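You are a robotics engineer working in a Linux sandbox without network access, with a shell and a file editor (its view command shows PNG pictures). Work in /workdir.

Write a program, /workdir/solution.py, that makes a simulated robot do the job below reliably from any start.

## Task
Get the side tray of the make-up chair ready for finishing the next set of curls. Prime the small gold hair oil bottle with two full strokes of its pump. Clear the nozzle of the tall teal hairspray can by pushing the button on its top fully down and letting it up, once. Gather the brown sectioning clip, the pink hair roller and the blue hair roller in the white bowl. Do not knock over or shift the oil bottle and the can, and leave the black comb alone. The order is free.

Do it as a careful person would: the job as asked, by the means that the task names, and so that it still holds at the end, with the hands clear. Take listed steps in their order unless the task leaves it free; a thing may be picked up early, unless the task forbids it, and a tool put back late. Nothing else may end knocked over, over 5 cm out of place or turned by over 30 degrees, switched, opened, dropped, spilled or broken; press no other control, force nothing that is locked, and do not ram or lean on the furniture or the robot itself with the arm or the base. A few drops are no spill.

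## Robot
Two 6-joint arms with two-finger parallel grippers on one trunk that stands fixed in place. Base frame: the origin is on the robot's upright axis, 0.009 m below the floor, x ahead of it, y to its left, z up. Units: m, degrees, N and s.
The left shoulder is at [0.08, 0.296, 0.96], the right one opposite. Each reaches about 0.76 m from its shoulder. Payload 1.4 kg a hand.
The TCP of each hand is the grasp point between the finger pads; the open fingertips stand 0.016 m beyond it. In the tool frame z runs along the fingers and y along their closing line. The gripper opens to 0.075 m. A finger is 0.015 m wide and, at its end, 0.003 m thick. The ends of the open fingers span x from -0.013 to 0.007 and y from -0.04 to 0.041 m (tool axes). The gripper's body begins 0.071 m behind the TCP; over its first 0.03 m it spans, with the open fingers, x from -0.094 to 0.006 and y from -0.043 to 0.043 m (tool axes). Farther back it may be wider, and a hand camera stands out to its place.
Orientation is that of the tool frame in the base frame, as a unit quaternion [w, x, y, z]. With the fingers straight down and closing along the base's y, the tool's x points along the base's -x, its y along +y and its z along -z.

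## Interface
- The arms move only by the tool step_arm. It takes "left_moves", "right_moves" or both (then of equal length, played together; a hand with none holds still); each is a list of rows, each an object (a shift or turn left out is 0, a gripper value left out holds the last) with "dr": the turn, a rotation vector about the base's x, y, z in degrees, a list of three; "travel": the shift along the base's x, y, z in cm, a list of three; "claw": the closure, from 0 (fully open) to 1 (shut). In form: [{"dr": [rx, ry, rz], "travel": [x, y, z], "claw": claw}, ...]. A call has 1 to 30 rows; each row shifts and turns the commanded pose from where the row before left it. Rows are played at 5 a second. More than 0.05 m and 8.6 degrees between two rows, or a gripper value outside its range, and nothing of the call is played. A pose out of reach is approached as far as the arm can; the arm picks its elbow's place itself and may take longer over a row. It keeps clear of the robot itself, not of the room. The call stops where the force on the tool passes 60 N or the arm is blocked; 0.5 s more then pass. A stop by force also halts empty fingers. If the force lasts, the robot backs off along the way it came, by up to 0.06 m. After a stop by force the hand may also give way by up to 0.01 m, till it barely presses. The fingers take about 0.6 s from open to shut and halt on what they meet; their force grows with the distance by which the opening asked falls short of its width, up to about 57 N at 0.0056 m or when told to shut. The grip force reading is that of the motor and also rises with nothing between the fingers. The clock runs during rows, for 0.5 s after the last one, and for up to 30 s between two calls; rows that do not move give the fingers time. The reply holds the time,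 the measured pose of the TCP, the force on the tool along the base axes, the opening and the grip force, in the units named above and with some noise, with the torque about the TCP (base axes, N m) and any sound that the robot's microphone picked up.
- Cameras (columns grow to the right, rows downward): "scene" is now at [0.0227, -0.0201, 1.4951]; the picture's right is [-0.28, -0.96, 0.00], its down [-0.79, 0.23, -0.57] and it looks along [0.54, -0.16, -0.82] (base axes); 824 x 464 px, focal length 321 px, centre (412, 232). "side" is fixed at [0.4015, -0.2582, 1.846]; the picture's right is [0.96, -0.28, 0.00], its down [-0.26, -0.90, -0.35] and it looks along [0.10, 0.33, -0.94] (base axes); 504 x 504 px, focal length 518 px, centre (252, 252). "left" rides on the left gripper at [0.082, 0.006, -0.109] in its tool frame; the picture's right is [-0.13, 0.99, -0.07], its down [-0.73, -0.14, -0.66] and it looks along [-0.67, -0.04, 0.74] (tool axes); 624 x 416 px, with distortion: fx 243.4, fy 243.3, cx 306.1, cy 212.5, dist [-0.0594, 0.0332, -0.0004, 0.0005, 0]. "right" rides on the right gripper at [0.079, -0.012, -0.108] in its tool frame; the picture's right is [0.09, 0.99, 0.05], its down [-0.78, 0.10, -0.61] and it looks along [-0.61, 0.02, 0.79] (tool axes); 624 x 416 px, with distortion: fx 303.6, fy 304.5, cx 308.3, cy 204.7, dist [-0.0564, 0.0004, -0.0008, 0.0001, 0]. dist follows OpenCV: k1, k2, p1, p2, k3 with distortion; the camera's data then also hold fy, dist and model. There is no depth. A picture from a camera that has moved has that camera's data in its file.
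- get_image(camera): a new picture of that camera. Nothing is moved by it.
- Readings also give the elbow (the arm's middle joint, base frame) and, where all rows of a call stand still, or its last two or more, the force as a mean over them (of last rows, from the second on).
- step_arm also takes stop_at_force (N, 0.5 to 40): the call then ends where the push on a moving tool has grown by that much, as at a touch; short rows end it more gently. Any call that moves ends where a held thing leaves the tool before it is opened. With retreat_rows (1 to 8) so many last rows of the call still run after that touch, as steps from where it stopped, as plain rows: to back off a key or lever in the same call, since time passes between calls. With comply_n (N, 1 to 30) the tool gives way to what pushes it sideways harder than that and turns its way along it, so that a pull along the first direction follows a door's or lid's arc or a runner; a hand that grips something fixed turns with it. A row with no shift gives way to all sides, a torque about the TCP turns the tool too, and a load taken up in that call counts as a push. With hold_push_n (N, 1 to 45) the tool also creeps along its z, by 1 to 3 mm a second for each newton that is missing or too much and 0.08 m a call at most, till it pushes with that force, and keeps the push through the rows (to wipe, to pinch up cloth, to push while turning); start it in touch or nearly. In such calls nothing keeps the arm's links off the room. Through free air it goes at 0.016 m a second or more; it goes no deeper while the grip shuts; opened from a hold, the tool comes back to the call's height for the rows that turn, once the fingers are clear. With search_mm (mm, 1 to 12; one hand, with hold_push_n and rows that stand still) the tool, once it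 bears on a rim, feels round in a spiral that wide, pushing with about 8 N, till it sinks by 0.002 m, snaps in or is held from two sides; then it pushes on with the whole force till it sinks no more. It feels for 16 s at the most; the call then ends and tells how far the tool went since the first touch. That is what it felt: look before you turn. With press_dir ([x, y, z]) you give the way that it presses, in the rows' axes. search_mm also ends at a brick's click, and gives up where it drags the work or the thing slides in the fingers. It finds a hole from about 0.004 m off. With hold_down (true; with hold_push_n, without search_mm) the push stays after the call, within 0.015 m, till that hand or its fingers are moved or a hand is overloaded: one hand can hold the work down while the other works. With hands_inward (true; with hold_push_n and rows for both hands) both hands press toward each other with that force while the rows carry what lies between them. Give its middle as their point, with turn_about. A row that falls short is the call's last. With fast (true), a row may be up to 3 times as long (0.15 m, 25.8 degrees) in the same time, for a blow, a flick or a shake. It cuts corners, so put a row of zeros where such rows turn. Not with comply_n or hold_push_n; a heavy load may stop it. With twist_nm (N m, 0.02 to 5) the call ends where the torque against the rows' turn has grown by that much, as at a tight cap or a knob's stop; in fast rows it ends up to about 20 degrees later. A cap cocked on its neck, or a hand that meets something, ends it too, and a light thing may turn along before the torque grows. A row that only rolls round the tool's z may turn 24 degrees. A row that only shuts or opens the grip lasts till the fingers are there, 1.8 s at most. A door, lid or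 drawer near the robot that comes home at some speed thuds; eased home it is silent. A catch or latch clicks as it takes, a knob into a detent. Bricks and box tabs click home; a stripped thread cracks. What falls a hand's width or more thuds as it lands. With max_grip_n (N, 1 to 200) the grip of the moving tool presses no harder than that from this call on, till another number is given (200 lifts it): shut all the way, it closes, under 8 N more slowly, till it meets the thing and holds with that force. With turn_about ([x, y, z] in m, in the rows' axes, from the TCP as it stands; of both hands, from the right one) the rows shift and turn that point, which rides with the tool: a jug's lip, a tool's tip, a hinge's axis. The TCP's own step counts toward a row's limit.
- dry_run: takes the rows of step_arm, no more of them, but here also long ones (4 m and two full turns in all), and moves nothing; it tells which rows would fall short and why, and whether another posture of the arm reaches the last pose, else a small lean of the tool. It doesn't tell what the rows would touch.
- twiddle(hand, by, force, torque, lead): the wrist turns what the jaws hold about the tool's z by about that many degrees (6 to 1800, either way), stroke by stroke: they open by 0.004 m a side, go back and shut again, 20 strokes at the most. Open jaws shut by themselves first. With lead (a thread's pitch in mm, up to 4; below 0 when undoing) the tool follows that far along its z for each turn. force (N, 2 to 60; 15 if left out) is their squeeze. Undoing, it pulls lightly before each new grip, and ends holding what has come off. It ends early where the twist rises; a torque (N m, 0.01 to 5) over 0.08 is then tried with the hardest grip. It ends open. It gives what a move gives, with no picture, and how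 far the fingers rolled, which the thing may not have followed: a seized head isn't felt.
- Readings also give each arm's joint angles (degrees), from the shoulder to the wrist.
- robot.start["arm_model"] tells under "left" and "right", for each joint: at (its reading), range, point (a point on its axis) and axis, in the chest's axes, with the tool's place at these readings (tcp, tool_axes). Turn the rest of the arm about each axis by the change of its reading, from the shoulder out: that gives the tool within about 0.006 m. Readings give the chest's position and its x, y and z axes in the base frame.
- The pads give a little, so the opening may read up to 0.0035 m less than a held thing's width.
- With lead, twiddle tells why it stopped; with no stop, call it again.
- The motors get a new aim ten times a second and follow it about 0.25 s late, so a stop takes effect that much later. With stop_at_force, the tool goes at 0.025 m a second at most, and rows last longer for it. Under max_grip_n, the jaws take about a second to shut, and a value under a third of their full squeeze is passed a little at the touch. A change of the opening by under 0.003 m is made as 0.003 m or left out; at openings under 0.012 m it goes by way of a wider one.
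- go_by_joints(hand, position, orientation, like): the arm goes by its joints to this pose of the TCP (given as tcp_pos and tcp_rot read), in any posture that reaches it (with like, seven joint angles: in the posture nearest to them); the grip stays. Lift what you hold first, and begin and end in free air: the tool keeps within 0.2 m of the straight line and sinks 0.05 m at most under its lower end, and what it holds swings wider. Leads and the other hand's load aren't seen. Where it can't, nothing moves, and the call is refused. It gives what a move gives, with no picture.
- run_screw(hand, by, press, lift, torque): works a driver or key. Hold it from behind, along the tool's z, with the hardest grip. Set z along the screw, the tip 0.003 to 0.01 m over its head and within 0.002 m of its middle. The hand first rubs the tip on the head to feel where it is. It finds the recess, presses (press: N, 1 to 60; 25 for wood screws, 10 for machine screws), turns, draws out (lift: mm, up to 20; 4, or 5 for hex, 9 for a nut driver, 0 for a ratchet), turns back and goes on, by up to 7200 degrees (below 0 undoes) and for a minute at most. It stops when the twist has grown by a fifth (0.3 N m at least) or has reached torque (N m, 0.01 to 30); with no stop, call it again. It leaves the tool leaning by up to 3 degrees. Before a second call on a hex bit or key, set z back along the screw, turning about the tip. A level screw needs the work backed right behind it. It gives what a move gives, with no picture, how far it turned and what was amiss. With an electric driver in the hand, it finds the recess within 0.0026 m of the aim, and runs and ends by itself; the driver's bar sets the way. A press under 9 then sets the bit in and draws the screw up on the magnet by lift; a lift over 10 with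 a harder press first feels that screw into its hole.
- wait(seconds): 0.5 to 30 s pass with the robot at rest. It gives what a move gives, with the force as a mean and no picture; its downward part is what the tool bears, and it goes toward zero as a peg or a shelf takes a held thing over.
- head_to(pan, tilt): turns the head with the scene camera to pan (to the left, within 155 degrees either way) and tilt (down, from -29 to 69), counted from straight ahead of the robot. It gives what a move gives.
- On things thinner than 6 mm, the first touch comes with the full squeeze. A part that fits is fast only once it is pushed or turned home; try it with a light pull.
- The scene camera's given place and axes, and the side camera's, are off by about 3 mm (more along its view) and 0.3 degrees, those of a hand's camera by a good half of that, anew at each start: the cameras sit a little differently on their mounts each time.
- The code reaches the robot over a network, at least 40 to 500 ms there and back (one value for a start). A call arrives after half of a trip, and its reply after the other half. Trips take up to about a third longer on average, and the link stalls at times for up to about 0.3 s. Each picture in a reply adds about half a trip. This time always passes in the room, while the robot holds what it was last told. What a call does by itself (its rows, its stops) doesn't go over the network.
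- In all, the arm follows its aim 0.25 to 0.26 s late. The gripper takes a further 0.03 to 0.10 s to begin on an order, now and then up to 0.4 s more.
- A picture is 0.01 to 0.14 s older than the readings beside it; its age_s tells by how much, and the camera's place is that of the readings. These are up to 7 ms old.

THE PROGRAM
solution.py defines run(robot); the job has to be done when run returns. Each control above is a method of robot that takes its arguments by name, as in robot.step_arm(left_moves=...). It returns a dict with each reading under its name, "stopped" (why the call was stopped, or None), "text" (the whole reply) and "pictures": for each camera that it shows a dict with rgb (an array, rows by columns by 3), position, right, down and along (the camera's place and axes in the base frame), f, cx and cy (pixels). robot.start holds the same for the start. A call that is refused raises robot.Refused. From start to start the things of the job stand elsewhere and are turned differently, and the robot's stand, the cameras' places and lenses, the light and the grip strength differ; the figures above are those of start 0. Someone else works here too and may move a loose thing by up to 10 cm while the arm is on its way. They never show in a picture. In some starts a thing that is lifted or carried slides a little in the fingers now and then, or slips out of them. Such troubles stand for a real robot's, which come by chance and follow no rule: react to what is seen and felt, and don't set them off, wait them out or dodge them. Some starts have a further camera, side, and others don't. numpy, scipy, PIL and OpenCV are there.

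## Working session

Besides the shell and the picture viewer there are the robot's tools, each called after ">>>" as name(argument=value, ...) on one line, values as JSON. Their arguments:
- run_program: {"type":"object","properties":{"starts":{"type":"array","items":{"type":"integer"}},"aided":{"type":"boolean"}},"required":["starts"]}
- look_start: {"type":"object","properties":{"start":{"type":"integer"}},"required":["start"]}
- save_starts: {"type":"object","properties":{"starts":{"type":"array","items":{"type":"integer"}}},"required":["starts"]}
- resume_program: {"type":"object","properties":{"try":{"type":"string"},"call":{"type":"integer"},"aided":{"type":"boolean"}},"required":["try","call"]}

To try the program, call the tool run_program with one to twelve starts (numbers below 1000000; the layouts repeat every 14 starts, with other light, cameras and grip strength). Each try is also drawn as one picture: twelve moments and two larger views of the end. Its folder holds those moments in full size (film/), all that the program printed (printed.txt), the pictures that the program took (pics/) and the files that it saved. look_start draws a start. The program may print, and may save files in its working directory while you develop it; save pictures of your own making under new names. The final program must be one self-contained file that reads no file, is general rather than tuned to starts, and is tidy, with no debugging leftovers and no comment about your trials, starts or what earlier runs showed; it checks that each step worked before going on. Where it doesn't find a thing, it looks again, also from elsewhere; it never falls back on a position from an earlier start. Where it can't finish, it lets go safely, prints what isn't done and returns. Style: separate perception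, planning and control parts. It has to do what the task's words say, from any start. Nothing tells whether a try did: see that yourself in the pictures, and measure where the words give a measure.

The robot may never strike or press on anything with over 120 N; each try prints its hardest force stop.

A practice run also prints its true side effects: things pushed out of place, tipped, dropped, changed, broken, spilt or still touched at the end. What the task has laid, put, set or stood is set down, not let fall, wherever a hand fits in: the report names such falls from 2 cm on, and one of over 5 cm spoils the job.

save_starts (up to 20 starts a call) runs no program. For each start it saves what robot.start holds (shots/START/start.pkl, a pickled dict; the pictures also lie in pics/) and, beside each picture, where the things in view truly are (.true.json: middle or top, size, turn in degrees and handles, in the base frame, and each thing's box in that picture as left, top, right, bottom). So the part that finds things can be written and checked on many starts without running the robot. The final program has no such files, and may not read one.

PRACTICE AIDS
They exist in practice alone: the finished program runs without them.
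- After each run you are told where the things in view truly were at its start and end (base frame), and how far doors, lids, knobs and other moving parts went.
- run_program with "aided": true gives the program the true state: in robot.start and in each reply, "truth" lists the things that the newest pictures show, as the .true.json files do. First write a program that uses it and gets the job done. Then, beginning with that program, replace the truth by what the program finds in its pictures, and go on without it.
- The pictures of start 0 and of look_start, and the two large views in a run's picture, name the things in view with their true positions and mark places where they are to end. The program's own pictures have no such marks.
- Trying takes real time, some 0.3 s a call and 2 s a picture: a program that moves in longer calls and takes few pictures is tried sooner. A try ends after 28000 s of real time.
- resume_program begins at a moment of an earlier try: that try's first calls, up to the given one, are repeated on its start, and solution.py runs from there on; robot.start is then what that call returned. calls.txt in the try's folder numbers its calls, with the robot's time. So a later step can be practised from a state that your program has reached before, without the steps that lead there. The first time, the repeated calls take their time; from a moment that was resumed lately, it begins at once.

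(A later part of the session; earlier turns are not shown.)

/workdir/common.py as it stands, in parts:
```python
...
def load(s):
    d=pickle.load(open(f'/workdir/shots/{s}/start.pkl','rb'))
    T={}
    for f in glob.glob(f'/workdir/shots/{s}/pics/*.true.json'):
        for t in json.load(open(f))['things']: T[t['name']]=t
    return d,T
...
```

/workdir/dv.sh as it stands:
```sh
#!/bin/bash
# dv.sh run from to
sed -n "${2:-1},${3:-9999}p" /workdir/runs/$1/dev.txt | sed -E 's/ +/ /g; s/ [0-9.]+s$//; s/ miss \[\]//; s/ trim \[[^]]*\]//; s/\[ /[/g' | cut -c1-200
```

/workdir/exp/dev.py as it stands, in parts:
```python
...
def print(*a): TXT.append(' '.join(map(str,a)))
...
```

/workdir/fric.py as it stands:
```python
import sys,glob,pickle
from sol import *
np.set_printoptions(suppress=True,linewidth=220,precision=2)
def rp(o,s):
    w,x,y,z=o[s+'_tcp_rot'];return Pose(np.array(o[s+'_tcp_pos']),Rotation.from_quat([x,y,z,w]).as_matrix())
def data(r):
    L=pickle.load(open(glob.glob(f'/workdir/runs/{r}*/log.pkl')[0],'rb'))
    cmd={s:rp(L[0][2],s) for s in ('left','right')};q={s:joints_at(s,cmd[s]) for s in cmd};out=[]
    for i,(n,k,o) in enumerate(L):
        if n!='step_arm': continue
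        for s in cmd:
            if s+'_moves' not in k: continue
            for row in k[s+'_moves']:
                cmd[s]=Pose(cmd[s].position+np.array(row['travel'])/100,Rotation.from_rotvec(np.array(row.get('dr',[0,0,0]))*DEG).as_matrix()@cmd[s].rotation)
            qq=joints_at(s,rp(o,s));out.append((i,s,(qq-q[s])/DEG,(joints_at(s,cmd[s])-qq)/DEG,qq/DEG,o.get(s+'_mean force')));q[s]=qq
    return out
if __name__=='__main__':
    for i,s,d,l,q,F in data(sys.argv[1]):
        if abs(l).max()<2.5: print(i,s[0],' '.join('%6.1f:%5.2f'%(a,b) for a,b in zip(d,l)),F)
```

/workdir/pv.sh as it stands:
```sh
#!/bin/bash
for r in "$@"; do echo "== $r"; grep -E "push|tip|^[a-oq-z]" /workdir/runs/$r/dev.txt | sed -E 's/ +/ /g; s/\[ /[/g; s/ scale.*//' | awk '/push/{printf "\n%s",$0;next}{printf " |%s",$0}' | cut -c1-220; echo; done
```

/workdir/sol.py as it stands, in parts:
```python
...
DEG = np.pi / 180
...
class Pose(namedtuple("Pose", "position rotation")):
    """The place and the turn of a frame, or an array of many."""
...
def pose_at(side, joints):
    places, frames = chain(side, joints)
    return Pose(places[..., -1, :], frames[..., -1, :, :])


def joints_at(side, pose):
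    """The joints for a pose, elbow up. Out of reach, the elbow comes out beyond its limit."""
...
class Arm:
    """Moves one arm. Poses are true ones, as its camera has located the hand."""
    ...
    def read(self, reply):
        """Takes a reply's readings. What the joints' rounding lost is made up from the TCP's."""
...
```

```bash
cd /workdir && ./pv.sh 025_start2 | head -40; ./pv.sh 025_start1 | head -24
```

```text
== 025_start2
 | tip [3.5 -4.3 14. ] | tip [2. 0.6 32.1] | tip [-1.1 2.3 4.6] | tip [0.3 -1.1 8.8]
 #33 push 0.0/19,29 F [-9.38, -1.28, 2.03] lag [-0. 0.7 0.5 0.2 0.2 -0. ] [(-0.0, [0.706, -0.056, 0.909])] | tip [0.5 -1.2 0.6]
 #35 push 6.3/19,29 F [-7.73, -1.35, 7.35] lag [0. 3.7 2.2 6.2 2.4 -1.4] [(-0.0, [0.706, -0.056, 0.909])] | tip [0.4 -1.2 0.1]
 #37 push 12.6/19,29 F [-0.67, -0.32, 13.48] lag [0. 6.4 4.3 12.4 5.1 -3.1] [(-0.0, [0.706, -0.055, 0.909])] | tip [0.4 -1.2 -0.3]
 #39 push 18.8/19,29 F [-4.69, -0.85, 19.5] lag [0. 9.1 6.4 17.7 7.2 -4.5] [(0.0021, [0.706, -0.055, 0.907])] | tip [0.3 -1.2 -2.7]
 #41 push 39.9*34.69/19,29 F [-1.89, -0.84, 15.69] lag [0.1 6.1 6. 13.8 6.4 -3.5] [(0.0005, [0.707, -0.055, 0.909])]
 #46 push 0.0/19,29 F [3.17, 0.5, -1.81] lag [0. -1.2 0.4 -0.6 0.3 0.1] [(-0.0, [0.706, -0.056, 0.909])] | tip [-0.2 -1.8 9. ]
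 #55 push 0.0/19,30 F [-5.95, -0.85, 1.29] lag [0. 0.9 -0.3 0.6 -0. -0. ] [(-0.0, [0.706, -0.056, 0.909])] | tip [-0.7 -1.4 0.6]
 #57 push 6.3/19,30 F [0.65, 0.01, 7.84] lag [0. 3.9 1.7 7.1 2.3 -1.6] [(-0.0, [0.706, -0.056, 0.909])] | tip [-0.3 -1.7 -0. ]
 #59 push 12.6/19,30 F [-1.27, 0.02, 14.03] lag [0. 6.9 3.4 13.4 4.6 -3.3] [(-0.0, [0.706, -0.056, 0.909])] | tip [-0.4 -1.7 -0.3]
 #61 push 18.9/19,30 F [-1.71, -0.08, 19.34] lag [0. 9.5 5.9 18.3 7. -4.6] [(0.0021, [0.706, -0.056, 0.907])] | tip [-0.5 -1.7 -2.6]
 #68 push 0.0/19,30 F [-3.72, -0.78, -1.03] lag [0. -0.5 0.1 -0.1 0.2 0.2] [(-0.0, [0.716, -0.051, 0.909])] |work: stopped in row 6 (right hand): the arm was blocked (hand on something outside); the commanded pose is now
 #93 push 0.0/18,28 F [-5.47, -3.48, 1.38] lag [0.1 0.6 0.8 -0.4 0. -0.1] [(-0.0, [0.716, -0.051, 0.909])] | tip [0.2 1. 4.3]
 #95 push 6.1/18,28 F [-0.81, -0.53, 6.44] lag [0.1 3.3 2.3 6.2 -2. 1.6] [(-0.0, [0.716, -0.051, 0.909])] | tip [0.4 1.1 -0.4]
 #97 push 12.1/18,28 F [-1.78, -0.82, 13.25] lag [-0. 5.7 5.7 10.9 -4.6 3.2] [(-0.0, [0.717, -0.051, 0.909])] | tip [0.3 1.1 -0.6]
 #99 push 18.2/18,28 F [2.62, 1.08, 18.6] lag [-0. 8.7 6.4 18.2 -6.6 4.6] [(0.0018, [0.717, -0.051, 0.907])] | tip [0.2 1. -2.7]
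 #106 push 0.0/18,28 F [7.85, 4.69, -1.02] lag [0. -0.1 -1.4 0.4 0.4 0.1] [(-0.0, [0.721, -0.049, 0.909])] |work: stopped in row 6 (right hand): the arm was blocked (hand on something outside); the commanded pose is now 
 #130 push 0.0/18,28 F [-9.17, -5.55, 0.74] lag [0.1 0.6 -0.2 0.2 -0. 0.2] [(-0.0, [0.721, -0.049, 0.909])] | tip [-0.1 -1.7 5.4]
 #132 push 5.9/18,28 F [-2.4, -1.48, 6.55] lag [0. 3. 2.6 5.8 -1.7 1.4] [(-0.0, [0.722, -0.049, 0.909])] | tip [-0.1 -1.2 -0.3]
 #134 push 11.8/18,28 F [-0.42, -0.46, 11.97] lag [0.1 6.7 2.2 14.8 -3.7 3.2] [(-0.0, [0.721, -0.049, 0.909])] | tip [-0.4 -1.2 -0.6]
 #136 push 17.7/18,28 F [-4.52, -2.94, 18.04] lag [0. 8.7 6.3 17.9 -5.7 4.5] [(0.0016, [0.721, -0.049, 0.908])] | tip [-0.4 -1.2 -2.3]
 #138 push 40.6*32.48/18,28 F [-1.86, -1.0, 14.37] lag [-0.1 6.1 4.5 14.3 -4.8 3.2] [(0.0003, [0.722, -0.049, 0.909])]
 #141 push 0.0/18,28 F [10.79, 6.52, -1.3] lag [-0. -0.7 -0.8 0.6 0.1 0. ] [(-0.0, [0.721, -0.049, 0.909])] | tip [3.1 -3.6 21.9] | tip [0.9 -1. 22.5] | tip [1.2 0.4 8.8] |work: row 1 steps farther than a row can; nothin
 #206 push 0.0/14,22 F [-9.05, 4.98, 0.84] lag [0. 1.8 0.5 0.8 -0.5 -0.4] [(-0.0, [0.731, 0.005, 1.015])] | tip [4.2 -0.9 0.2]
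 #208 push 3.6/14,22 F [-0.53, -0.02, 5.58] lag [-0. 2.5 2.8 4.6 0.4 -1.2] [(0.0005, [0.734, 0.004, 1.015])] | tip [5.3 -1.3 -1.2]
 #210 push 7.2/14,22 F [0.79, -0.98, 8.57] lag [0. 3.6 4.8 9.8 0.9 -1.9] [(0.003, [0.736, 0.004, 1.013])] | tip [6.3 -1.8 -4.1]
 #216 push 0.0/14,22 F [4.06, -2.66, -0.57] lag [-0.1 -2. 2.5 -2.1 -0.3 -0.2] [(-0.0, [0.73, 0.006, 1.015])] |work: the fingers are off the middle of the hairspray button | tip [1.6 4.4 23.8] | tip [1.8 -0.5 22.6] | tip 
 #252 push 0.0/14,22 F [-3.76, 1.94, 1.46] lag [-0. 0.7 1.7 -1. -0.3 -0.2] [(-0.0, [0.731, 0.006, 1.015])] | tip [2.3 -1.7 0.4]
 #254 push 3.6/14,22 F [1.87, -1.6, 5.1] lag [-0.1 2. 2.7 3.6 0.2 -1. ] [(0.0001, [0.731, 0.006, 1.015])] | tip [2.4 -1.8 -0.1]
 #256 push 7.1/14,22 F [-3.97, 1.66, 6.91] lag [-0. 3.4 4.3 8.5 0.8 -1.9] [(0.003, [0.732, 0.006, 1.012])] | tip [2.7 -1.9 -3.4]
 #258 push 10.7/14,22 F [1.31, -1.15, 11.83] lag [0. 5.4 5.5 13.3 1.3 -2.8] [(0.003, [0.732, 0.006, 1.012])] | tip [2.8 -2.1 -3.7]
 #263 push 0.0/14,22 F [10.21, -5.82, 1.12] lag [-0.1 -1.4 1.3 -0.9 -0.2 -0.2] [(-0.0, [0.73, 0.006, 1.015])]

== 025_start1
 | tip [-0.6 -2.3 23.1] | tip [1. 0.8 8.4]
 #21 push 0.0/27,46 F [-5.66, 2.33, 1.35] lag [0.1 1. -0.4 -0.1 0.1 -0.1] [(-0.0, [0.657, -0.281, 0.917])] | tip [0.2 2.6 0.6]
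 #23 push 6.9/27,46 F [-2.8, 0.88, 8.27] lag [0. 3.8 1.8 4. 4.1 -1.5] [(-0.0, [0.657, -0.281, 0.917])] | tip [0.1 2.4 -0.1]
 #25 push 13.7/27,46 F [1.04, -0.75, 15.75] lag [0.1 6.3 3.5 8.6 8.9 -3.3] [(0.0002, [0.657, -0.281, 0.916])] | tip [-0. 2.4 -0.7]
 #27 push 20.6/27,46 F [0.47, -0.2, 21.31] lag [0.1 9. 4.6 12.9 13.2 -4.9] [(0.0024, [0.657, -0.281, 0.914])] | tip [-0.2 2.5 -3.2]
 #29 push 27.5/27,46 F [3.06, -0.21, 27.41] lag [0.1 11. 6.9 16. 17.5 -6.3] [(0.0041, [0.657, -0.281, 0.913])] | tip [-0.2 2.5 -5. ]
 #31 push 39.5*39.50/27,46 F [-0.26, 0.83, 23.62] lag [0.1 9.7 5. 14. 14.3 -5.4] [(0.0029, [0.657, -0.281, 0.914])]
 #35 push 0.0/27,46 F [6.93, -2.3, -1.45] lag [0. -1. -0. 0.4 0.1 0.1] [(-0.0, [0.657, -0.281, 0.917])] | tip [0.7 1.5 13.2]
 #42 push 0.0/28,46 F [2.69, -1.3, 1.79] lag [-0.1 1.1 -0.2 0.4 -0. -0.1] [(-0.0, [0.657, -0.281, 0.917])] | tip [0.3 2.2 0.7]
 #44 push 6.9/28,46 F [0.21, -0.91, 9.85] lag [0.1 3.5 2.2 4.3 4.6 -1.7] [(-0.0, [0.658, -0.28, 0.917])] | tip [0.4 2.2 0. ]
 #46 push 13.8/28,46 F [0.53, -0.57, 15.35] lag [0.1 6.3 3.6 8.4 9.1 -3.5] [(0.0003, [0.657, -0.28, 0.916])] | tip [0. 2.2 -0.6]
 #48 push 20.7/28,46 F [-0.5, -0.16, 22.39] lag [0.1 8.7 5.5 11.8 13.5 -5. ] [(0.0023, [0.657, -0.28, 0.914])] | tip [0. 2.2 -3. ]
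 #50 push 27.6/28,46 F [3.35, -0.79, 27.51] lag [0.1 11.1 6.6 16.6 17.6 -6.6] [(0.0042, [0.657, -0.28, 0.912])] | tip [0. 2.1 -5.1]
 #52 push 39.1*39.08/28,46 F [-1.49, 0.02, 23.28] lag [0.1 9.4 5.4 12.9 14. -5.1] [(0.0027, [0.657, -0.28, 0.914])]
 #56 push 0.0/28,46 F [2.62, -1.06, -1.9] lag [0. -1.3 0.4 0.4 0.4 -0.3] [(-0.0, [0.657, -0.28, 0.917])] | tip [1.5 -1.3 21.1] | tip [0.4 -0.1 11.9]
 #74 push 0.0/25,43 F [-8.4, 1.5, -1.16] lag [0. 0.8 -0.4 0.1 -0. 0. ] [(-0.0, [0.68, -0.218, 1.023])] | tip [0.6 -0.3 1.5]
 #76 push 3.6/25,43 F [-6.21, 0.96, 3.3] lag [0. 1.9 1.5 1.8 1.8 -0.8] [(0.003, [0.68, -0.218, 1.02])] | tip [0.5 -0.3 -2.6]
 #78 push 7.2/25,43 F [-2.15, -0.2, 8.06] lag [0. 3.6 2.2 5. 4.1 -1.8] [(0.003, [0.68, -0.218, 1.02])] | tip [0.7 -0.3 -2.9]
 #84 push 0.0/25,43 F [1.63, -0.39, -1.37] lag [0.1 -1.6 1. -0.8 0.2 -0. ] [(-0.0, [0.68, -0.218, 1.023])]
```

```bash
cd /workdir && cat mkexp.py; cat e18.py; ls e*.py | tail -30; ls -t *.py | head
```

```text
import sys,pickle,glob
from fric import *
def state(run,call,side='right'):
    L=pickle.load(open(f'/workdir/runs/{run}/log.pkl','rb'))
    a=Arm.__new__(Arm);a.side=side;a.read(L[0][2]);cmd=pose_at(side,a.joints)
    for i,(n,k,o) in enumerate(L[:call+1]):
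        if n=='step_arm' and side+'_moves' in k:
            for row in k[side+'_moves']:
                cmd=Pose(cmd.position+np.array(row['travel'])/100,Rotation.from_rotvec(np.array(row.get('dr',[0,0,0]))*DEG).as_matrix()@cmd.rotation)
    S=[s for s in pickle.load(open(f'/workdir/runs/{run}/states.pkl','rb')) if s[0]<=call+1 and s[3]['eye']['side']==side][-1][3]
    return dict(AIM=joints_at(side,cmd),ERR=S['eye']['error'])
def make(body,side='right',**consts):
    s=open('/workdir/sol.py').read()+'\nnp.set_printoptions(suppress=True,linewidth=220)\n'
    s+=f'SIDE={side!r}\n'
    for k,v in consts.items(): s+=f'{k}=np.array({np.array(v).tolist()!r})\n'
    s+='''
class XArm(Arm):
    def read(s,r): s.reply=r;super().read(r)
def mk(robot):
    a=XArm.__new__(XArm);a.robot,a.side,a.aim,a.trim,a.held=robot,SIDE,AIM,np.zeros(6),None;a.read(robot.start)
    a.eye=HandEye.__new__(HandEye);a.eye.side,a.eye.error=SIDE,ERR
    return a
def trail(a,aim):
    P,Q=pose_at(SIDE,aim),pose_at(SIDE,a.joints)
    return '%.3f/%.1f'%(norm(P.position-Q.position),norm(turn_between(P,Q))/DEG)
def show(a,tag=''):
    T={t['name']:t for t in a.reply.get('truth',[])};q=a.joints
    tip=a.pose.to_base(np.array([[0,0,.018]]))[0]
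    b=T.get('hair oil bottle',{});p=T.get('oil pump',{})
    print(tag,'%.1f'%a.reply['clock'],trail(a,a.aim),'tip',(tip*1000).round(1),a.reply.get(SIDE+'_mean force'),p.get('now'),b.get('centre'),b.get('tilt'))
'''+body
    open('/workdir/solution.py','w').write(s)
from mkexp import *
make('''
def run(robot):
    a=mk(robot);push=Push(a,FINGER_TIP*(1,-np.sign(a.pose.rotation[2,1]),1));per=push.per_newton
    show(a,'begin')
    for rows in ([3.5,*[7]*10,3.5,0],[4,*[8]*10,4,0],[3,6,*[9]*10,6,3,0],[3,6,*[9.7]*10,6,3,0],[3,7,*[10.4]*10,7,3,0],[3,7,*[11.1]*10,7,3,0],[4,8,*[12]*10,8,4,0]):
        aims=AIM+np.outer(rows+[-2.5,-2.5],per);print(max(rows),trail(a,aims[5]),((aims[5]-a.joints)/DEG).round(1),(a.joints/DEG).round())
        try: a.play(aims);show(a,'after');a.play([AIM]);show(a,'base')
        except Trouble as t:
            print(t);show(a,'stop');print((a.aim-a.joints)/DEG);break
''',**state('021_start2',36))
e.py
e17.py
e18.py
ed.py
solution.py
soldev.py
sol.py
t23.py
t22.py
t21.py
e.py
e18.py
mkexp.py
t20.py
```

```bash
cd /workdir && ./dv.sh 025_start2 1 45; cat t21.py; cat t23.py | head -40; python3 - <<'E'
import pickle
d=pickle.load(open('/workdir/shots/2/start.pkl','rb'))
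for j in d['arm_model']['right']['joints'] if 'joints' in d['arm_model']['right'] else [d['arm_model']['right']]: print(j)
E
```

```text
 search can 0.86 at [0.731 0.01 0.765] -0 true ([0.73, 0.006, 1.006], None)
 search bot 0.78 at [0.71 -0.05 0.765] -0 true ([0.706, -0.056, 0.828], 126.0)
 search bowl 0.92 at [0.612 0.074 0.765] -0 true ([0.608, 0.069, 0.8], 96.0)
 search blue 0.91 at [0.455 0.181 0.783] 97 true ([0.45, 0.177, 0.787], 96.0)
 search pink 0.88 at [0.51 0.121 0.779] 92 true ([0.504, 0.117, 0.783], 96.0)
plan right cost 13.41 at [0.701 -0.062 0.914] tilt 69 q [9. 72. 39. 7. -40. 71.]
plan right cost 0.82 at [0.502 0.035 0.91 ] tilt 30 q [36. 50. 51. 49. -7. -12.]
 #3 look r t=13 err [0.8 -1.3 1.6 -4.5 0. 1.6] [-2. -1. -6.] can 0.78/0.7 bot 0.76/1.0 bowl 0.90/1.0 blue 0.76/1.0 pink 0.90/1.0 tray 0.97/0.8 miss ['clip']
plan right cost 13.22 at [0.703 -0.061 0.914] tilt 69 q [8. 73. 38. 11. -38. 71.]
 #5 look r t=20 err [0.1 -1.4 2.5 -4.9 -0.7 0.6] [-4. 2. -4.] can 0.83/0.9 bot 0.83/1.0 bowl 0.46/0.2 tray 0.64/0.4 miss ['clip']
plan right cost 13.72 at [0.702 -0.061 0.914] tilt 69 q [9. 72. 39. 10. -36. 73.]
 #7 settle [1. 1.2 -0.2] F [-9.53, -1.77, 0.41]
 #8 look r t=25 err [0.1 -1.6 4.4 -6.4 -0.7 0.7] [2. 1. -5.] can 0.80/1.0 bot 0.80/1.0 tray 0.47/0.3 miss ['clip']
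 tip [3.5 -4.3 14. ] scale 0.996
 #13 settle [1.2 -0. 9.1] F [1.56, 0.46, 1.64]
 #14 look r t=34 err [0.3 -1.6 4.2 -6.2 -0.7 0.8] [2. 1. -5.] can 0.79/1.0 bot 0.79/1.0 tray 0.45/0.3 miss ['clip']
 tip [2. 0.6 32.1] scale 0.995
 #19 settle [-0.9 -0.2 -5.6] F [3.09, 0.83, -0.33]
 #20 look r t=42 err [0.3 -1.8 4.4 -6.2 -1. 0.6] [3. 1. -4.] can 0.83/1.0 bot 0.81/0.9 bowl 0.26/0.2 tray 0.51/0.3 miss ['clip']
 tip [-1.1 2.3 4.6] scale 0.994
 #23 settle [1.2 -0.4 -0.2] F [4.33, 1.16, -0.9]
 #24 look r t=47 err [0.3 -1.8 4.3 -6.2 -1.1 0.6] [3. 1. -4.] can 0.82/1.0 bot 0.81/1.0 tray 0.48/0.3 miss ['clip']
 tip [0.3 -1.1 8.8] scale 0.994
 #31 nod -3.0 -1.30
 #33 nod 12.8 0.68
 #33 push 0.0/19,29 F [-9.38, -1.28, 2.03] lag [-0. 0.7 0.5 0.2 0.2 -0. ] [(-0.0, [0.706, -0.056, 0.909])]
 #34 look r t=60 err [0.3 -1.8 4.4 -6. -1.1 0.6] [3. 1. -4.] can 0.82/1.0 bot 0.82/0.9 bowl 0.14/0.1 tray 0.50/0.3 miss ['clip']
 tip [0.5 -1.2 0.6] scale 0.994
 #35 push 6.3/19,29 F [-7.73, -1.35, 7.35] lag [0. 3.7 2.2 6.2 2.4 -1.4] [(-0.0, [0.706, -0.056, 0.909])]
 #36 look r t=63 err [0.2 -1.7 4.4 -6. -1.4 0.6] [3. 1. -4.] can 0.83/1.0 bot 0.80/0.9 bowl 0.14/0.1 tray 0.51/0.3 miss ['clip']
 tip [0.4 -1.2 0.1] scale 0.994
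 #37 push 12.6/19,29 F [-0.67, -0.32, 13.48] lag [0. 6.4 4.3 12.4 5.1 -3.1] [(-0.0, [0.706, -0.055, 0.909])]
 #38 look r t=66 err [0.1 -1.7 4.4 -6.2 -1.4 0.7] [3. 1. -4.] can 0.84/1.0 bot 0.80/0.9 bowl 0.13/0.1 tray 0.50/0.3 miss ['clip']
 tip [0.4 -1.2 -0.3] scale 0.994
 #39 push 18.8/19,29 F [-4.69, -0.85, 19.5] lag [0. 9.1 6.4 17.7 7.2 -4.5] [(0.0021, [0.706, -0.055, 0.907])]
 #40 look r t=70 err [0.2 -1.7 4.3 -6.5 -1.4 0.7] [3. 1. -4.] can 0.84/1.0 bot 0.81/0.8 bowl 0.12/0.1 tray 0.50/0.3 miss ['clip']
 tip [0.3 -1.2 -2.7] scale 0.993
 #41 push 39.9*34.69/19,29 F [-1.89, -0.84, 15.69] lag [0.1 6.1 6. 13.8 6.4 -3.5] [(0.0005, [0.707, -0.055, 0.909])]
 #46 nod -4.5 -1.21
 #46 push 0.0/19,29 F [3.17, 0.5, -1.81] lag [0. -1.2 0.4 -0.6 0.3 0.1] [(-0.0, [0.706, -0.056, 0.909])]
 #47 look r t=83 err [0.1 -1.7 4.3 -6.3 -1.2 0.6] [3. 1. -4.] can 0.82/1.0 bot 0.81/1.0 tray 0.48/0.3 miss ['clip']
 tip [-0.2 -1.8 9. ] scale 0.993
 #52 nod -3.0 -0.93
 #55 nod 9.3 0.86
 #55 push 0.0/19,30 F [-5.95, -0.85, 1.29] lag [0. 0.9 -0.3 0.6 -0. -0. ] [(-0.0, [0.706, -0.056, 0.909])]
from t14 import *
for s in range(14):
  d,T=load(s);job=Job(R_(d));job.scene=sc=truescene(T);out=f'{s}'
  for PL in (PUMP,BUTTON):
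    t=time.time();p=job.choose(lambda P:P.press(PL),ARM_BASES);q=joints_at(p.side,p.target)
    out+=f' | {p.side[0]} c{p.cost:.1f} t{np.arccos(-p.target.rotation[2,2])/DEG:.0f} F %.0f %.0f '%push_limits(p.side,q,p.contact)+str((q/DEG).round().astype(int).tolist())+' g%.0f %.1fs'%(job.planner(p.side).clearance(q[None],0.,ignored=[PL.kind])[0]*1000,time.time()-t)
  print(out)
from t14 import *
out=[]
for s in allshots():
    d,T=load(s)
    if 'tail comb' not in T or 'brown clip jaw' not in T or 'sectioning clip' not in T: continue
    c,a=cliptrue(T);cb=T['tail comb'];O,R=traytrue(T)
    loc=(c-cb['centre'])@turn(UP,cb['yaw']*DEG)
    out.append((round(box_distance(loc[:2],np.array(cb['size'][:2])/2)*1000),s,((c-O)@R*1000)[:2].round().tolist(),round((a-bearing(R[:,0]))/DEG%360),((cb['centre']-O)@R*1000)[:2].round().tolist(),round(cb['yaw']-bearing(R[:,0])/DEG)))
for o in sorted(out)[:14]+sorted(out)[-4:]: print(o)
{'at': [-0.3, 26.8, 0.0, 93.14, 60.6, 90.46, -0.33], 'range': [[-148.0, 173.0], [-88.0, 118.0], [0.0, 0.0], [2.0, 175.0], [-88.0, 88.0], [2.0, 178.0], [-118.0, 118.0]], 'point': [[0.06, -0.3, -0.0409], [0.08, -0.3001, 0.0], [0.08, -0.3001, 0.0], [0.199, -0.3007, 0.2357], [0.4413, -0.302, 0.1654], [0.4801, -0.3022, 0.091], [0.4402, -0.3023, 0.0561]], 'axis': [[0.0, 0.0, 1.0], [0.0053, 1.0, 0.0], [0.0, 0.0, 0.0], [0.0053, 1.0, 0.0], [0.0053, 1.0, 0.0], [-0.9999, 0.0053, 0.0093], [-0.0094, -0.008, -0.9999]], 'slides': [False, False, False, False, False, False, False], 'tcp': [0.395, -0.3034, -0.0745], 'tool_axes': [[-1.0, -0.0005, 0.0094], [-0.0006, 1.0, -0.008], [-0.0094, -0.008, -0.9999]]}
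```

```bash
cd /workdir && ./dv.sh 025_start2 | grep -n "#141 push" ; ./dv.sh 025_start2 128 200 | cut -c1-150 | grep -v tip
```

```text
117: #141 push 0.0/18,28 F [10.79, 6.52, -1.3] lag [-0. -0.7 -0.8 0.6 0.1 0. ] [(-0.0, [0.721, -0.049, 0.909])]
 #154 settle [0.6 -1.1 0.3] F [8.71, -5.44, 0.95]
 #155 look l t=273 err [0.2 1. 0. -0.3 0.7 3.7] [2. 1. 0.] can 0.85/1.0 bot 0.78/0.5 bowl 0.36/0.2 tray 0.50/0.3
 #156 settle [0.9 -0.5 -0.3] F [11.13, -6.43, 1.6]
 #157 look l t=275 err [0.3 1. -0.1 -0.3 0.8 3.7] [2. 1. -0.] can 0.89/0.9 bot 0.81/0.5 bowl 0.40/0.2 tray 0.50/0.3
 #166 nod -3.0 -1.60
work: row 1 steps farther than a row can; nothing moved
plan left cost 7.32 at [0.721 0.015 1.018] tilt 69 q [-29. 59. 41. 11. -10. 83.]
 #169 look l t=293 err [0.4 0.9 0.3 -0.4 0.7 3.8] [2. 1. 0.] can 0.85/1.0 bot 0.82/0.7 bowl 0.76/0.4 tray 0.57/0.3
plan left cost 7.23 at [0.721 0.014 1.018] tilt 69 q [-30. 59. 41. 11. -10. 83.]
 #172 settle [0.3 -0.9 -1.9] F [4.88, -2.28, 1.69]
 #173 look l t=299 err [0.4 0.9 0.3 -0.4 0.8 3.8] [2. 1. 0.] can 0.87/1.0 bot 0.77/0.5 bowl 0.40/0.2 tray 0.49/0.3
 #177 settle [-0.1 -0. -0.3] F [6.07, -3.09, 0.08]
 #178 look l t=306 err [0.4 0.9 0.2 -0.4 0.8 3.8] [2. 1. 0.] can 0.89/0.9 bot 0.82/0.5 bowl 0.45/0.2 tray 0.49/0.3
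 #185 nod -3.0 -1.60
work: row 1 steps farther than a row can; nothing moved
plan left cost 7.11 at [0.721 0.014 1.018] tilt 69 q [-30. 60. 40. 11. -11. 82.]
 #188 look l t=321 err [0.5 0.8 0.4 -0.4 0.8 3.8] [2. 1. 0.] can 0.85/1.0 bot 0.86/0.7 bowl 0.76/0.4 tray 0.58/0.3
plan left cost 7.22 at [0.721 0.014 1.018] tilt 69 q [-30. 59. 41. 11. -10. 83.]
 #191 settle [1.8 -0.6 0.2] F [2.48, -1.99, -0.88]
 #192 look l t=328 err [0.2 0.8 0.3 -0.5 0.8 3.7] [2. 1. 0.] can 0.87/1.0 bot 0.80/0.5 bowl 0.31/0.2 tray 0.49/0.3
 #194 settle [0.8 -0.3 0.1] F [2.64, -1.91, -0.86]
 #195 look l t=332 err [0.3 0.9 0.2 -0.3 0.8 3.7] [2. 1. 0.] can 0.89/0.9 bot 0.80/0.5 bowl 0.40/0.2 tray 0.51/0.3
 #203 nod -3.0 -1.60
 #206 nod 21.1 1.60
 #206 push 0.0/14,22 F [-9.05, 4.98, 0.84] lag [0. 1.8 0.5 0.8 -0.5 -0.4] [(-0.0, [0.731, 0.005, 1.015])]
 #207 look l t=346 err [0.2 0.9 0.5 -0.8 0.5 3.8] [2. 1. 1.] can 0.86/0.8 bot 0.81/0.5 bowl 0.40/0.2 tray 0.50/0.3
 #208 push 3.6/14,22 F [-0.53, -0.02, 5.58] lag [-0. 2.5 2.8 4.6 0.4 -1.2] [(0.0005, [0.734, 0.004, 1.015])]
 #209 look l t=349 err [0.1 1. 1. -1.4 0.1 3.8] [1. 1. 2.] can 0.88/0.8 bot 0.82/0.5 bowl 0.36/0.2 tray 0.50/0.3
 #210 push 7.2/14,22 F [0.79, -0.98, 8.57] lag [0. 3.6 4.8 9.8 0.9 -1.9] [(0.003, [0.736, 0.004, 1.013])]
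 #211 look l t=352 err [-0.1 1.1 1.4 -2. -0.4 3.8] [1. 2. 3.] can 0.86/0.8 bot 0.82/0.5 bowl 0.36/0.2 tray 0.50/0.3
 #216 nod -12.1 -1.60
 #216 push 0.0/14,22 F [4.06, -2.66, -0.57] lag [-0.1 -2. 2.5 -2.1 -0.3 -0.2] [(-0.0, [0.73, 0.006, 1.015])]
work: the fingers are off the middle of the hairspray button
plan left cost 7.95 at [0.723 0.013 1.018] tilt 69 q [-28. 59. 40. 11. -5. 84.]
 #219 look l t=368 err [0.1 1.1 0.8 -1.3 0.3 3.6] [0. 2. 4.] can 0.87/1.0 bot 0.85/0.7 bowl 0.76/0.4 tray 0.48/0.3
plan left cost 7.47 at [0.721 0.015 1.018] tilt 69 q [-29. 59. 40. 11. -8. 83.]
 #221 settle [1. 0.8 1.5] F [-3.74, 2.32, -0.3]
 #222 look l t=372 err [0.4 1.1 0.8 -1.3 0.6 3.7] [0. 2. 4.] can 0.87/1.0 bot 0.81/0.5 bowl 0.45/0.2 tray 0.54/0.3
 #225 settle [1.3 -1.3 0.2] F [3.18, -1.55, -1.22]
 #226 look l t=378 err [0.5 1.1 0.7 -1.2 0.7 3.7] [0. 2. 4.] can 0.86/1.0 bot 0.78/0.5 bowl 0.36/0.2 tray 0.50/0.3
 #231 settle [-0.1 -0.1 -4.9] F [-1.5, 0.82, 0.82]
 #232 look l t=387 err [0.5 1.3 0.5 -1.1 0.8 3.7] [1. 2. 4.] can 0.89/0.9 bot 0.82/0.5 bowl 0.49/0.2 tray 0.50/0.3
 #237 settle [0.3 -0.8 -4.3] F [0.28, -0.1, -1.58]
 #238 look l t=395 err [0.5 1.3 0.3 -1. 0.8 3.8] [1. 2. 4.] can 0.87/0.9 bot 0.82/0.5 bowl 0.49/0.2 tray 0.50/0.3
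 #240 settle [0.3 0.2 -0.9] F [5.21, -2.77, -0.69]
 #241 look l t=398 err [0.4 1.4 0.2 -0.9 0.8 3.8] [1. 2. 4.] can 0.87/0.9 bot 0.80/0.5 bowl 0.45/0.2 tray 0.50/0.3
 #250 nod -3.0 -1.58
 #252 nod 19.7 0.73
 #252 push 0.0/14,22 F [-3.76, 1.94, 1.46] lag [-0. 0.7 1.7 -1. -0.3 -0.2] [(-0.0, [0.731, 0.006, 1.015])]
 #253 look l t=413 err [0.3 1.4 0.2 -1. 0.8 3.8] [1. 2. 4.] can 0.89/0.9 bot 0.82/0.5 bowl 0.49/0.2 tray 0.48/0.3
 #254 push 3.6/14,22 F [1.87, -1.6, 5.1] lag [-0.1 2. 2.7 3.6 0.2 -1. ] [(0.0001, [0.731, 0.006, 1.015])]
 #255 look l t=416 err [0.3 1.4 0.2 -0.8 0.6 3.8] [1. 2. 4.] can 0.87/0.9 bot 0.81/0.5 bowl 0.49/0.2 tray 0.49/0.3
 #256 push 7.1/14,22 F [-3.97, 1.66, 6.91] lag [-0. 3.4 4.3 8.5 0.8 -1.9] [(0.003, [0.732, 0.006, 1.012])]
 #257 look l t=419 err [0.2 1.4 0.3 -0.9 0.4 3.8] [0. 2. 4.] can 0.86/0.8 bot 0.83/0.5 bowl 0.49/0.2 tray 0.48/0.3
 #258 push 10.7/14,22 F [1.31, -1.15, 11.83] lag [0. 5.4 5.5 13.3 1.3 -2.8] [(0.003, [0.732, 0.006, 1.012])]
 #259 look l t=422 err [0.2 1.4 0.4 -1.1 0.2 3.7] [0. 2. 4.] can 0.86/0.8 bot 0.82/0.5 bowl 0.49/0.2 tray 0.48/0.3
```

```bash
cd /workdir && cat fric.py | head -30; cat moves.py; cat > lag.py <<'E'
import sys,pickle
from sol import *
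np.set_printoptions(suppress=True,linewidth=220)
def series(run,side):
    L=pickle.load(open(f'/workdir/runs/{run}/log.pkl','rb'))
    a=Arm.__new__(Arm);a.side=side;a.read(L[0][2]);cmd=pose_at(side,a.joints)
    for i,(n,k,o) in enumerate(L):
        if n=='step_arm' and side+'_moves' in k:
            for row in k[side+'_moves']:
                cmd=Pose(cmd.position+np.array(row['travel'])/100,Rotation.from_rotvec(np.array(row.get('dr',[0,0,0]))*DEG).as_matrix()@cmd.rotation)
            a.read(o)
            if o['stopped']: return
            yield i,len(k[side+'_moves']),joints_at(side,cmd),a.joints,o
if __name__=='__main__':
    run,side,lo,hi=sys.argv[1:]
    for i,n,aim,q,o in series(run,side):
        if int(lo)<=i<=int(hi): print(i,n,'aim',(aim[1:4]/DEG).round(2),'q',(q[1:4]/DEG).round(2),'lag',((aim-q)/DEG).round(2),(pose_at(side,q).position*1000).round(1))
E
python3 lag.py 025_start2 left 150 216
```

```text
import sys,glob,pickle
from sol import *
np.set_printoptions(suppress=True,linewidth=220,precision=2)
def rp(o,s):
    w,x,y,z=o[s+'_tcp_rot'];return Pose(np.array(o[s+'_tcp_pos']),Rotation.from_quat([x,y,z,w]).as_matrix())
def data(r):
    L=pickle.load(open(glob.glob(f'/workdir/runs/{r}*/log.pkl')[0],'rb'))
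    cmd={s:rp(L[0][2],s) for s in ('left','right')};q={s:joints_at(s,cmd[s]) for s in cmd};out=[]
    for i,(n,k,o) in enumerate(L):
        if n!='step_arm': continue
        for s in cmd:
            if s+'_moves' not in k: continue
            for row in k[s+'_moves']:
                cmd[s]=Pose(cmd[s].position+np.array(row['travel'])/100,Rotation.from_rotvec(np.array(row.get('dr',[0,0,0]))*DEG).as_matrix()@cmd[s].rotation)
            qq=joints_at(s,rp(o,s));out.append((i,s,(qq-q[s])/DEG,(joints_at(s,cmd[s])-qq)/DEG,qq/DEG,o.get(s+'_mean force')));q[s]=qq
    return out
if __name__=='__main__':
    for i,s,d,l,q,F in data(sys.argv[1]):
        if abs(l).max()<2.5: print(i,s[0],' '.join('%6.1f:%5.2f'%(a,b) for a,b in zip(d,l)),F)
import sys,glob,pickle,numpy as np
for r in sys.argv[1:]:
    L=pickle.load(open(glob.glob(f'/workdir/runs/{r}*/log.pkl')[0],'rb'));last={}
    print(r)
    for i,(n,k,o) in enumerate(L):
        for t in o.get('truth',[]):
            if t['name'] in('brown clip jaw',): continue
            c=np.array(t['centre'])
            if t['name'] in ('oil pump','teal hairspray button'): c[2]=0
            if t['name'] in last and np.abs(c-last[t['name']][1]).max()>.0015: 
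                if np.abs(c-last[t['name']][1]).max()<.03 or 'roller' not in t['name'] and 'clip' not in t['name']: print('  ',last[t['name']][0],i,t['name'],((c-last[t['name']][1])*1000).round(),t.get('tilt'),t.get('yaw'))
                last[t['name']]=(i,c)
            elif t['name'] not in last: last[t['name']]=(i,c)
            else: last[t['name']]=(i,last[t['name']][1])
151 9 aim [60.71 32.62 17.18] q [62.28 27.66 19.97] lag [ 0.07 -1.57  4.96 -2.79  0.01  0.13] [ 715.5    9.9 1059.2]
152 5 aim [59.06 34.62 15.18] q [62.01 30.09 18.37] lag [ 0.02 -2.95  4.53 -3.19 -0.41  0.07] [ 716.7    9.7 1048.9]
154 4 aim [58.6  35.49 14.86] q [60.51 32.81 17.2 ] lag [ 0.   -1.91  2.68 -2.33 -0.52  0.11] [ 715.7   13.3 1049.5]
156 5 aim [57.68 40.24 11.  ] q [59.36 38.32 12.66] lag [-0.04 -1.67  1.93 -1.66 -0.49  0.  ] [ 716.3   13.8 1035.9]
158 3 aim [59.32 38.39 12.62] q [59.42 37.65 13.15] lag [-0.08 -0.1   0.74 -0.52 -0.48 -0.05] [ 716.7   13.5 1038.6]
159 3 aim [58.88 38.39 12.62] q [59.41 36.72 13.94] lag [-0.06 -0.53  1.66 -1.31 -0.47  0.03] [ 716.3   13.4 1043.2]
160 3 aim [58.64 38.39 12.62] q [59.42 36.54 13.76] lag [-0.05 -0.77  1.85 -1.14 -0.41 -0.08] [ 716.7   13.3 1045.4]
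161 3 aim [58.4  38.39 12.62] q [59.39 36.55 13.78] lag [-0.05 -0.99  1.84 -1.16 -0.4  -0.07] [ 716.6   13.3 1045.6]
162 3 aim [58.19 38.39 12.62] q [59.37 36.26 14.27] lag [-0.06 -1.18  2.13 -1.65 -0.48 -0.09] [ 716.2   13.5 1046.3]
163 3 aim [58.   38.39 12.62] q [59.4  35.5  14.83] lag [-0.03 -1.4   2.88 -2.21 -0.36 -0.12] [ 716.    13.5 1050. ]
164 3 aim [57.78 38.39 12.62] q [59.4 35.7 14.5] lag [-0.03 -1.62  2.68 -1.88 -0.37 -0.22] [ 716.3   13.4 1049.7]
165 3 aim [57.55 38.39 12.62] q [59.35 35.55 14.41] lag [-0.03 -1.79  2.84 -1.78 -0.38 -0.08] [ 716.4   13.2 1051.9]
166 3 aim [57.38 38.39 12.62] q [59.35 35.53 14.4 ] lag [ 0.   -1.97  2.86 -1.78 -0.36 -0.08] [ 716.3   12.9 1052. ]
167 13 aim [66.85 24.   28.66] q [68.67 17.19 30.17] lag [-0.05 -1.83  6.81 -1.51 -0.26 -0.31] [ 715.2   13.4 1027.2]
168 7 aim [44.62 59.3   6.72] q [46.13 57.15  8.34] lag [-0.29 -1.51  2.16 -1.63 -0.72 -0.44] [ 681.7   28.1 1055.1]
170 9 aim [60.45 33.13 16.97] q [60.35 31.66 17.77] lag [-0.12  0.11  1.47 -0.79 -0.4  -0.15] [ 714.5   11.8 1058.7]
171 5 aim [60.57 34.68 16.14] q [60.82 33.01 17.16] lag [-0.19 -0.25  1.67 -1.02 -0.69 -0.25] [ 715.    11.2 1044.4]
172 4 aim [60.19 34.89 15.89] q [61.09 32.11 17.67] lag [-0.14 -0.9   2.77 -1.77 -0.7  -0.2 ] [ 714.7   10.5 1046.5]
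174 5 aim [58.96 40.22 11.77] q [60.51 37.5  12.95] lag [-0.11 -1.56  2.72 -1.18 -0.59 -0.29] [ 716.    10.  1027.7]
175 5 aim [57.58 40.46 11.61] q [59.36 38.66 13.  ] lag [-0.13 -1.78  1.8  -1.39 -0.56 -0.35] [ 714.2   12.4 1032. ]
176 4 aim [57.34 40.36 11.39] q [59.32 38.36 13.2 ] lag [-0.17 -1.98  1.99 -1.81 -0.49 -0.29] [ 714.2   12.6 1034.1]
177 4 aim [57.22 40.46 10.94] q [59.19 38.41 12.91] lag [-0.13 -1.97  2.05 -1.97 -0.36 -0.16] [ 714.    11.9 1036.3]
179 3 aim [59.21 38.38 12.89] q [59.12 37.47 13.74] lag [-0.1   0.09  0.91 -0.85 -0.34 -0.05] [ 714.1   12.4 1041.5]
180 3 aim [58.58 38.38 12.89] q [59.23 36.36 14.37] lag [-0.12 -0.64  2.02 -1.48 -0.4  -0.13] [ 714.5   12.4 1047. ]
181 3 aim [58.24 38.38 12.89] q [59.38 35.05 15.  ] lag [-0.12 -1.14  3.33 -2.11 -0.3  -0.12] [ 714.8   12.4 1053.4]
182 3 aim [57.74 38.38 12.89] q [59.28 35.22 15.19] lag [-0.09 -1.54  3.16 -2.3  -0.29 -0.03] [ 714.1   12.4 1052.5]
183 3 aim [57.34 38.38 12.89] q [59.2  35.76 14.58] lag [-0.05 -1.86  2.61 -1.7  -0.35 -0.07] [ 714.2   11.6 1051.3]
184 3 aim [57.02 38.38 12.89] q [59.16 35.87 14.73] lag [-0.08 -2.13  2.51 -1.84 -0.44 -0.08] [ 714.    11.9 1050.4]
185 3 aim [56.75 38.38 12.89] q [58.97 35.81 14.29] lag [-0.08 -2.22  2.56 -1.4  -0.32 -0.12] [ 714.4   12.1 1054.8]
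186 12 aim [66.75 24.   28.82] q [67.58 19.71 28.38] lag [-0.02 -0.83  4.29  0.43 -0.15 -0.27] [ 714.4   11.9 1027.4]
187 7 aim [45.1  58.43  7.15] q [46.39 57.41  8.01] lag [-0.47 -1.28  1.02 -0.86 -0.89 -0.44] [ 681.    28.  1051.4]
189 9 aim [60.36 33.36 16.8 ] q [60.99 30.39 18.52] lag [ 0.07 -0.63  2.97 -1.72 -0.04  0.16] [ 714.2   10.4 1058.3]
190 4 aim [59.7  35.36 14.98] q [61.08 31.35 17.84] lag [ 0.12 -1.38  4.01 -2.85 -0.05  0.34] [ 714.9   10.5 1052. ]
191 5 aim [58.9  35.36 14.8 ] q [60.92 32.54 16.64] lag [ 0.09 -2.01  2.82 -1.84 -0.07  0.05] [ 716.    11.  1049.2]
193 5 aim [57.9  40.2  11.01] q [59.85 37.7  12.97] lag [ 0.05 -1.95  2.5  -1.97 -0.21  0.11] [ 717.    14.  1034.1]
194 4 aim [57.36 40.2  11.01] q [59.42 38.15 12.7 ] lag [ 0.01 -2.06  2.05 -1.69 -0.33 -0.05] [ 716.2   14.  1036.6]
196 3 aim [59.44 38.1  12.72] q [59.58 37.27 13.54] lag [ 0.03 -0.14  0.83 -0.83 -0.01  0.08] [ 716.    14.  1038.6]
197 3 aim [59.04 38.1  12.72] q [59.64 36.37 13.84] lag [-0.04 -0.6   1.73 -1.12 -0.49  0.04] [ 716.6   13.1 1043.9]
198 3 aim [58.73 38.1  12.72] q [59.67 36.26 14.02] lag [-0.03 -0.94  1.84 -1.3  -0.45  0.04] [ 716.5   13.1 1043.8]
199 3 aim [58.4  38.1  12.72] q [59.62 36.45 13.78] lag [ 0.02 -1.23  1.65 -1.07 -0.37 -0.09] [ 716.4   12.7 1043.8]
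200 3 aim [58.11 38.1  12.72] q [59.57 36.57 14.1 ] lag [-0.04 -1.47  1.53 -1.38 -0.45 -0.1 ] [ 716.1   13.5 1042.2]
201 3 aim [57.87 38.1  12.72] q [59.64 36.24 14.16] lag [-0.05 -1.77  1.86 -1.45 -0.42 -0.16] [ 716.4   13.5 1043.9]
202 3 aim [57.56 38.1  12.72] q [59.61 35.81 14.61] lag [-0.04 -2.05  2.29 -1.89 -0.42 -0.16] [ 716.1   13.6 1046.1]
203 3 aim [57.29 38.1  12.72] q [59.1  36.49 13.87] lag [-0.06 -1.81  1.6  -1.15 -0.46 -0.08] [ 715.9   13.8 1049.4]
204 3 aim [61.11 38.1  12.72] q [59.69 38.46 12.53] lag [-0.01  1.42 -0.36  0.19 -0.43 -0.18] [ 716.5   12.9 1031.4]
205 3 aim [62.22 38.1  12.72] q [60.34 38.4  12.04] lag [-0.01  1.89 -0.3   0.68 -0.39 -0.2 ] [ 717.9   12.3 1025.9]
206 3 aim [62.69 38.1  12.72] q [60.93 37.58 11.93] lag [ 0.    1.76  0.52  0.78 -0.48 -0.38] [ 719.4   11.  1025.8]
208 8 aim [64.56 38.89 16.93] q [62.02 36.11 12.32] lag [-0.01  2.54  2.78  4.61  0.37 -1.18] [ 721.4    9.4 1023.2]
210 9 aim [66.57 40.2  21.93] q [62.97 35.4  12.16] lag [ 0.02  3.6   4.8   9.77  0.93 -1.93] [ 723.     8.1 1017.9]
212 17 aim [59.33 37.58 11.93] q [61.18 34.18 14.44] lag [-0.05 -1.85  3.4  -2.51 -0.33 -0.17] [ 719.5   10.7 1041. ]
213 3 aim [59.91 37.58 11.93] q [61.17 34.72 14.12] lag [-0.04 -1.26  2.87 -2.19 -0.38 -0.16] [ 719.4   10.4 1038. ]
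214 3 aim [58.95 37.58 11.93] q [61.17 34.59 14.33] lag [-0.05 -2.23  2.99 -2.39 -0.4  -0.07] [ 719.3   10.5 1038.1]
215 3 aim [57.98 37.58 11.93] q [60.63 34.57 14.02] lag [-0.05 -2.65  3.01 -2.09 -0.26 -0.17] [ 719.1   11.1 1046.2]
216 3 aim [57.56 37.58 11.93] q [59.6  35.06 13.99] lag [-0.08 -2.04  2.53 -2.06 -0.34 -0.16] [ 717.5   12.2 1054.7]
```

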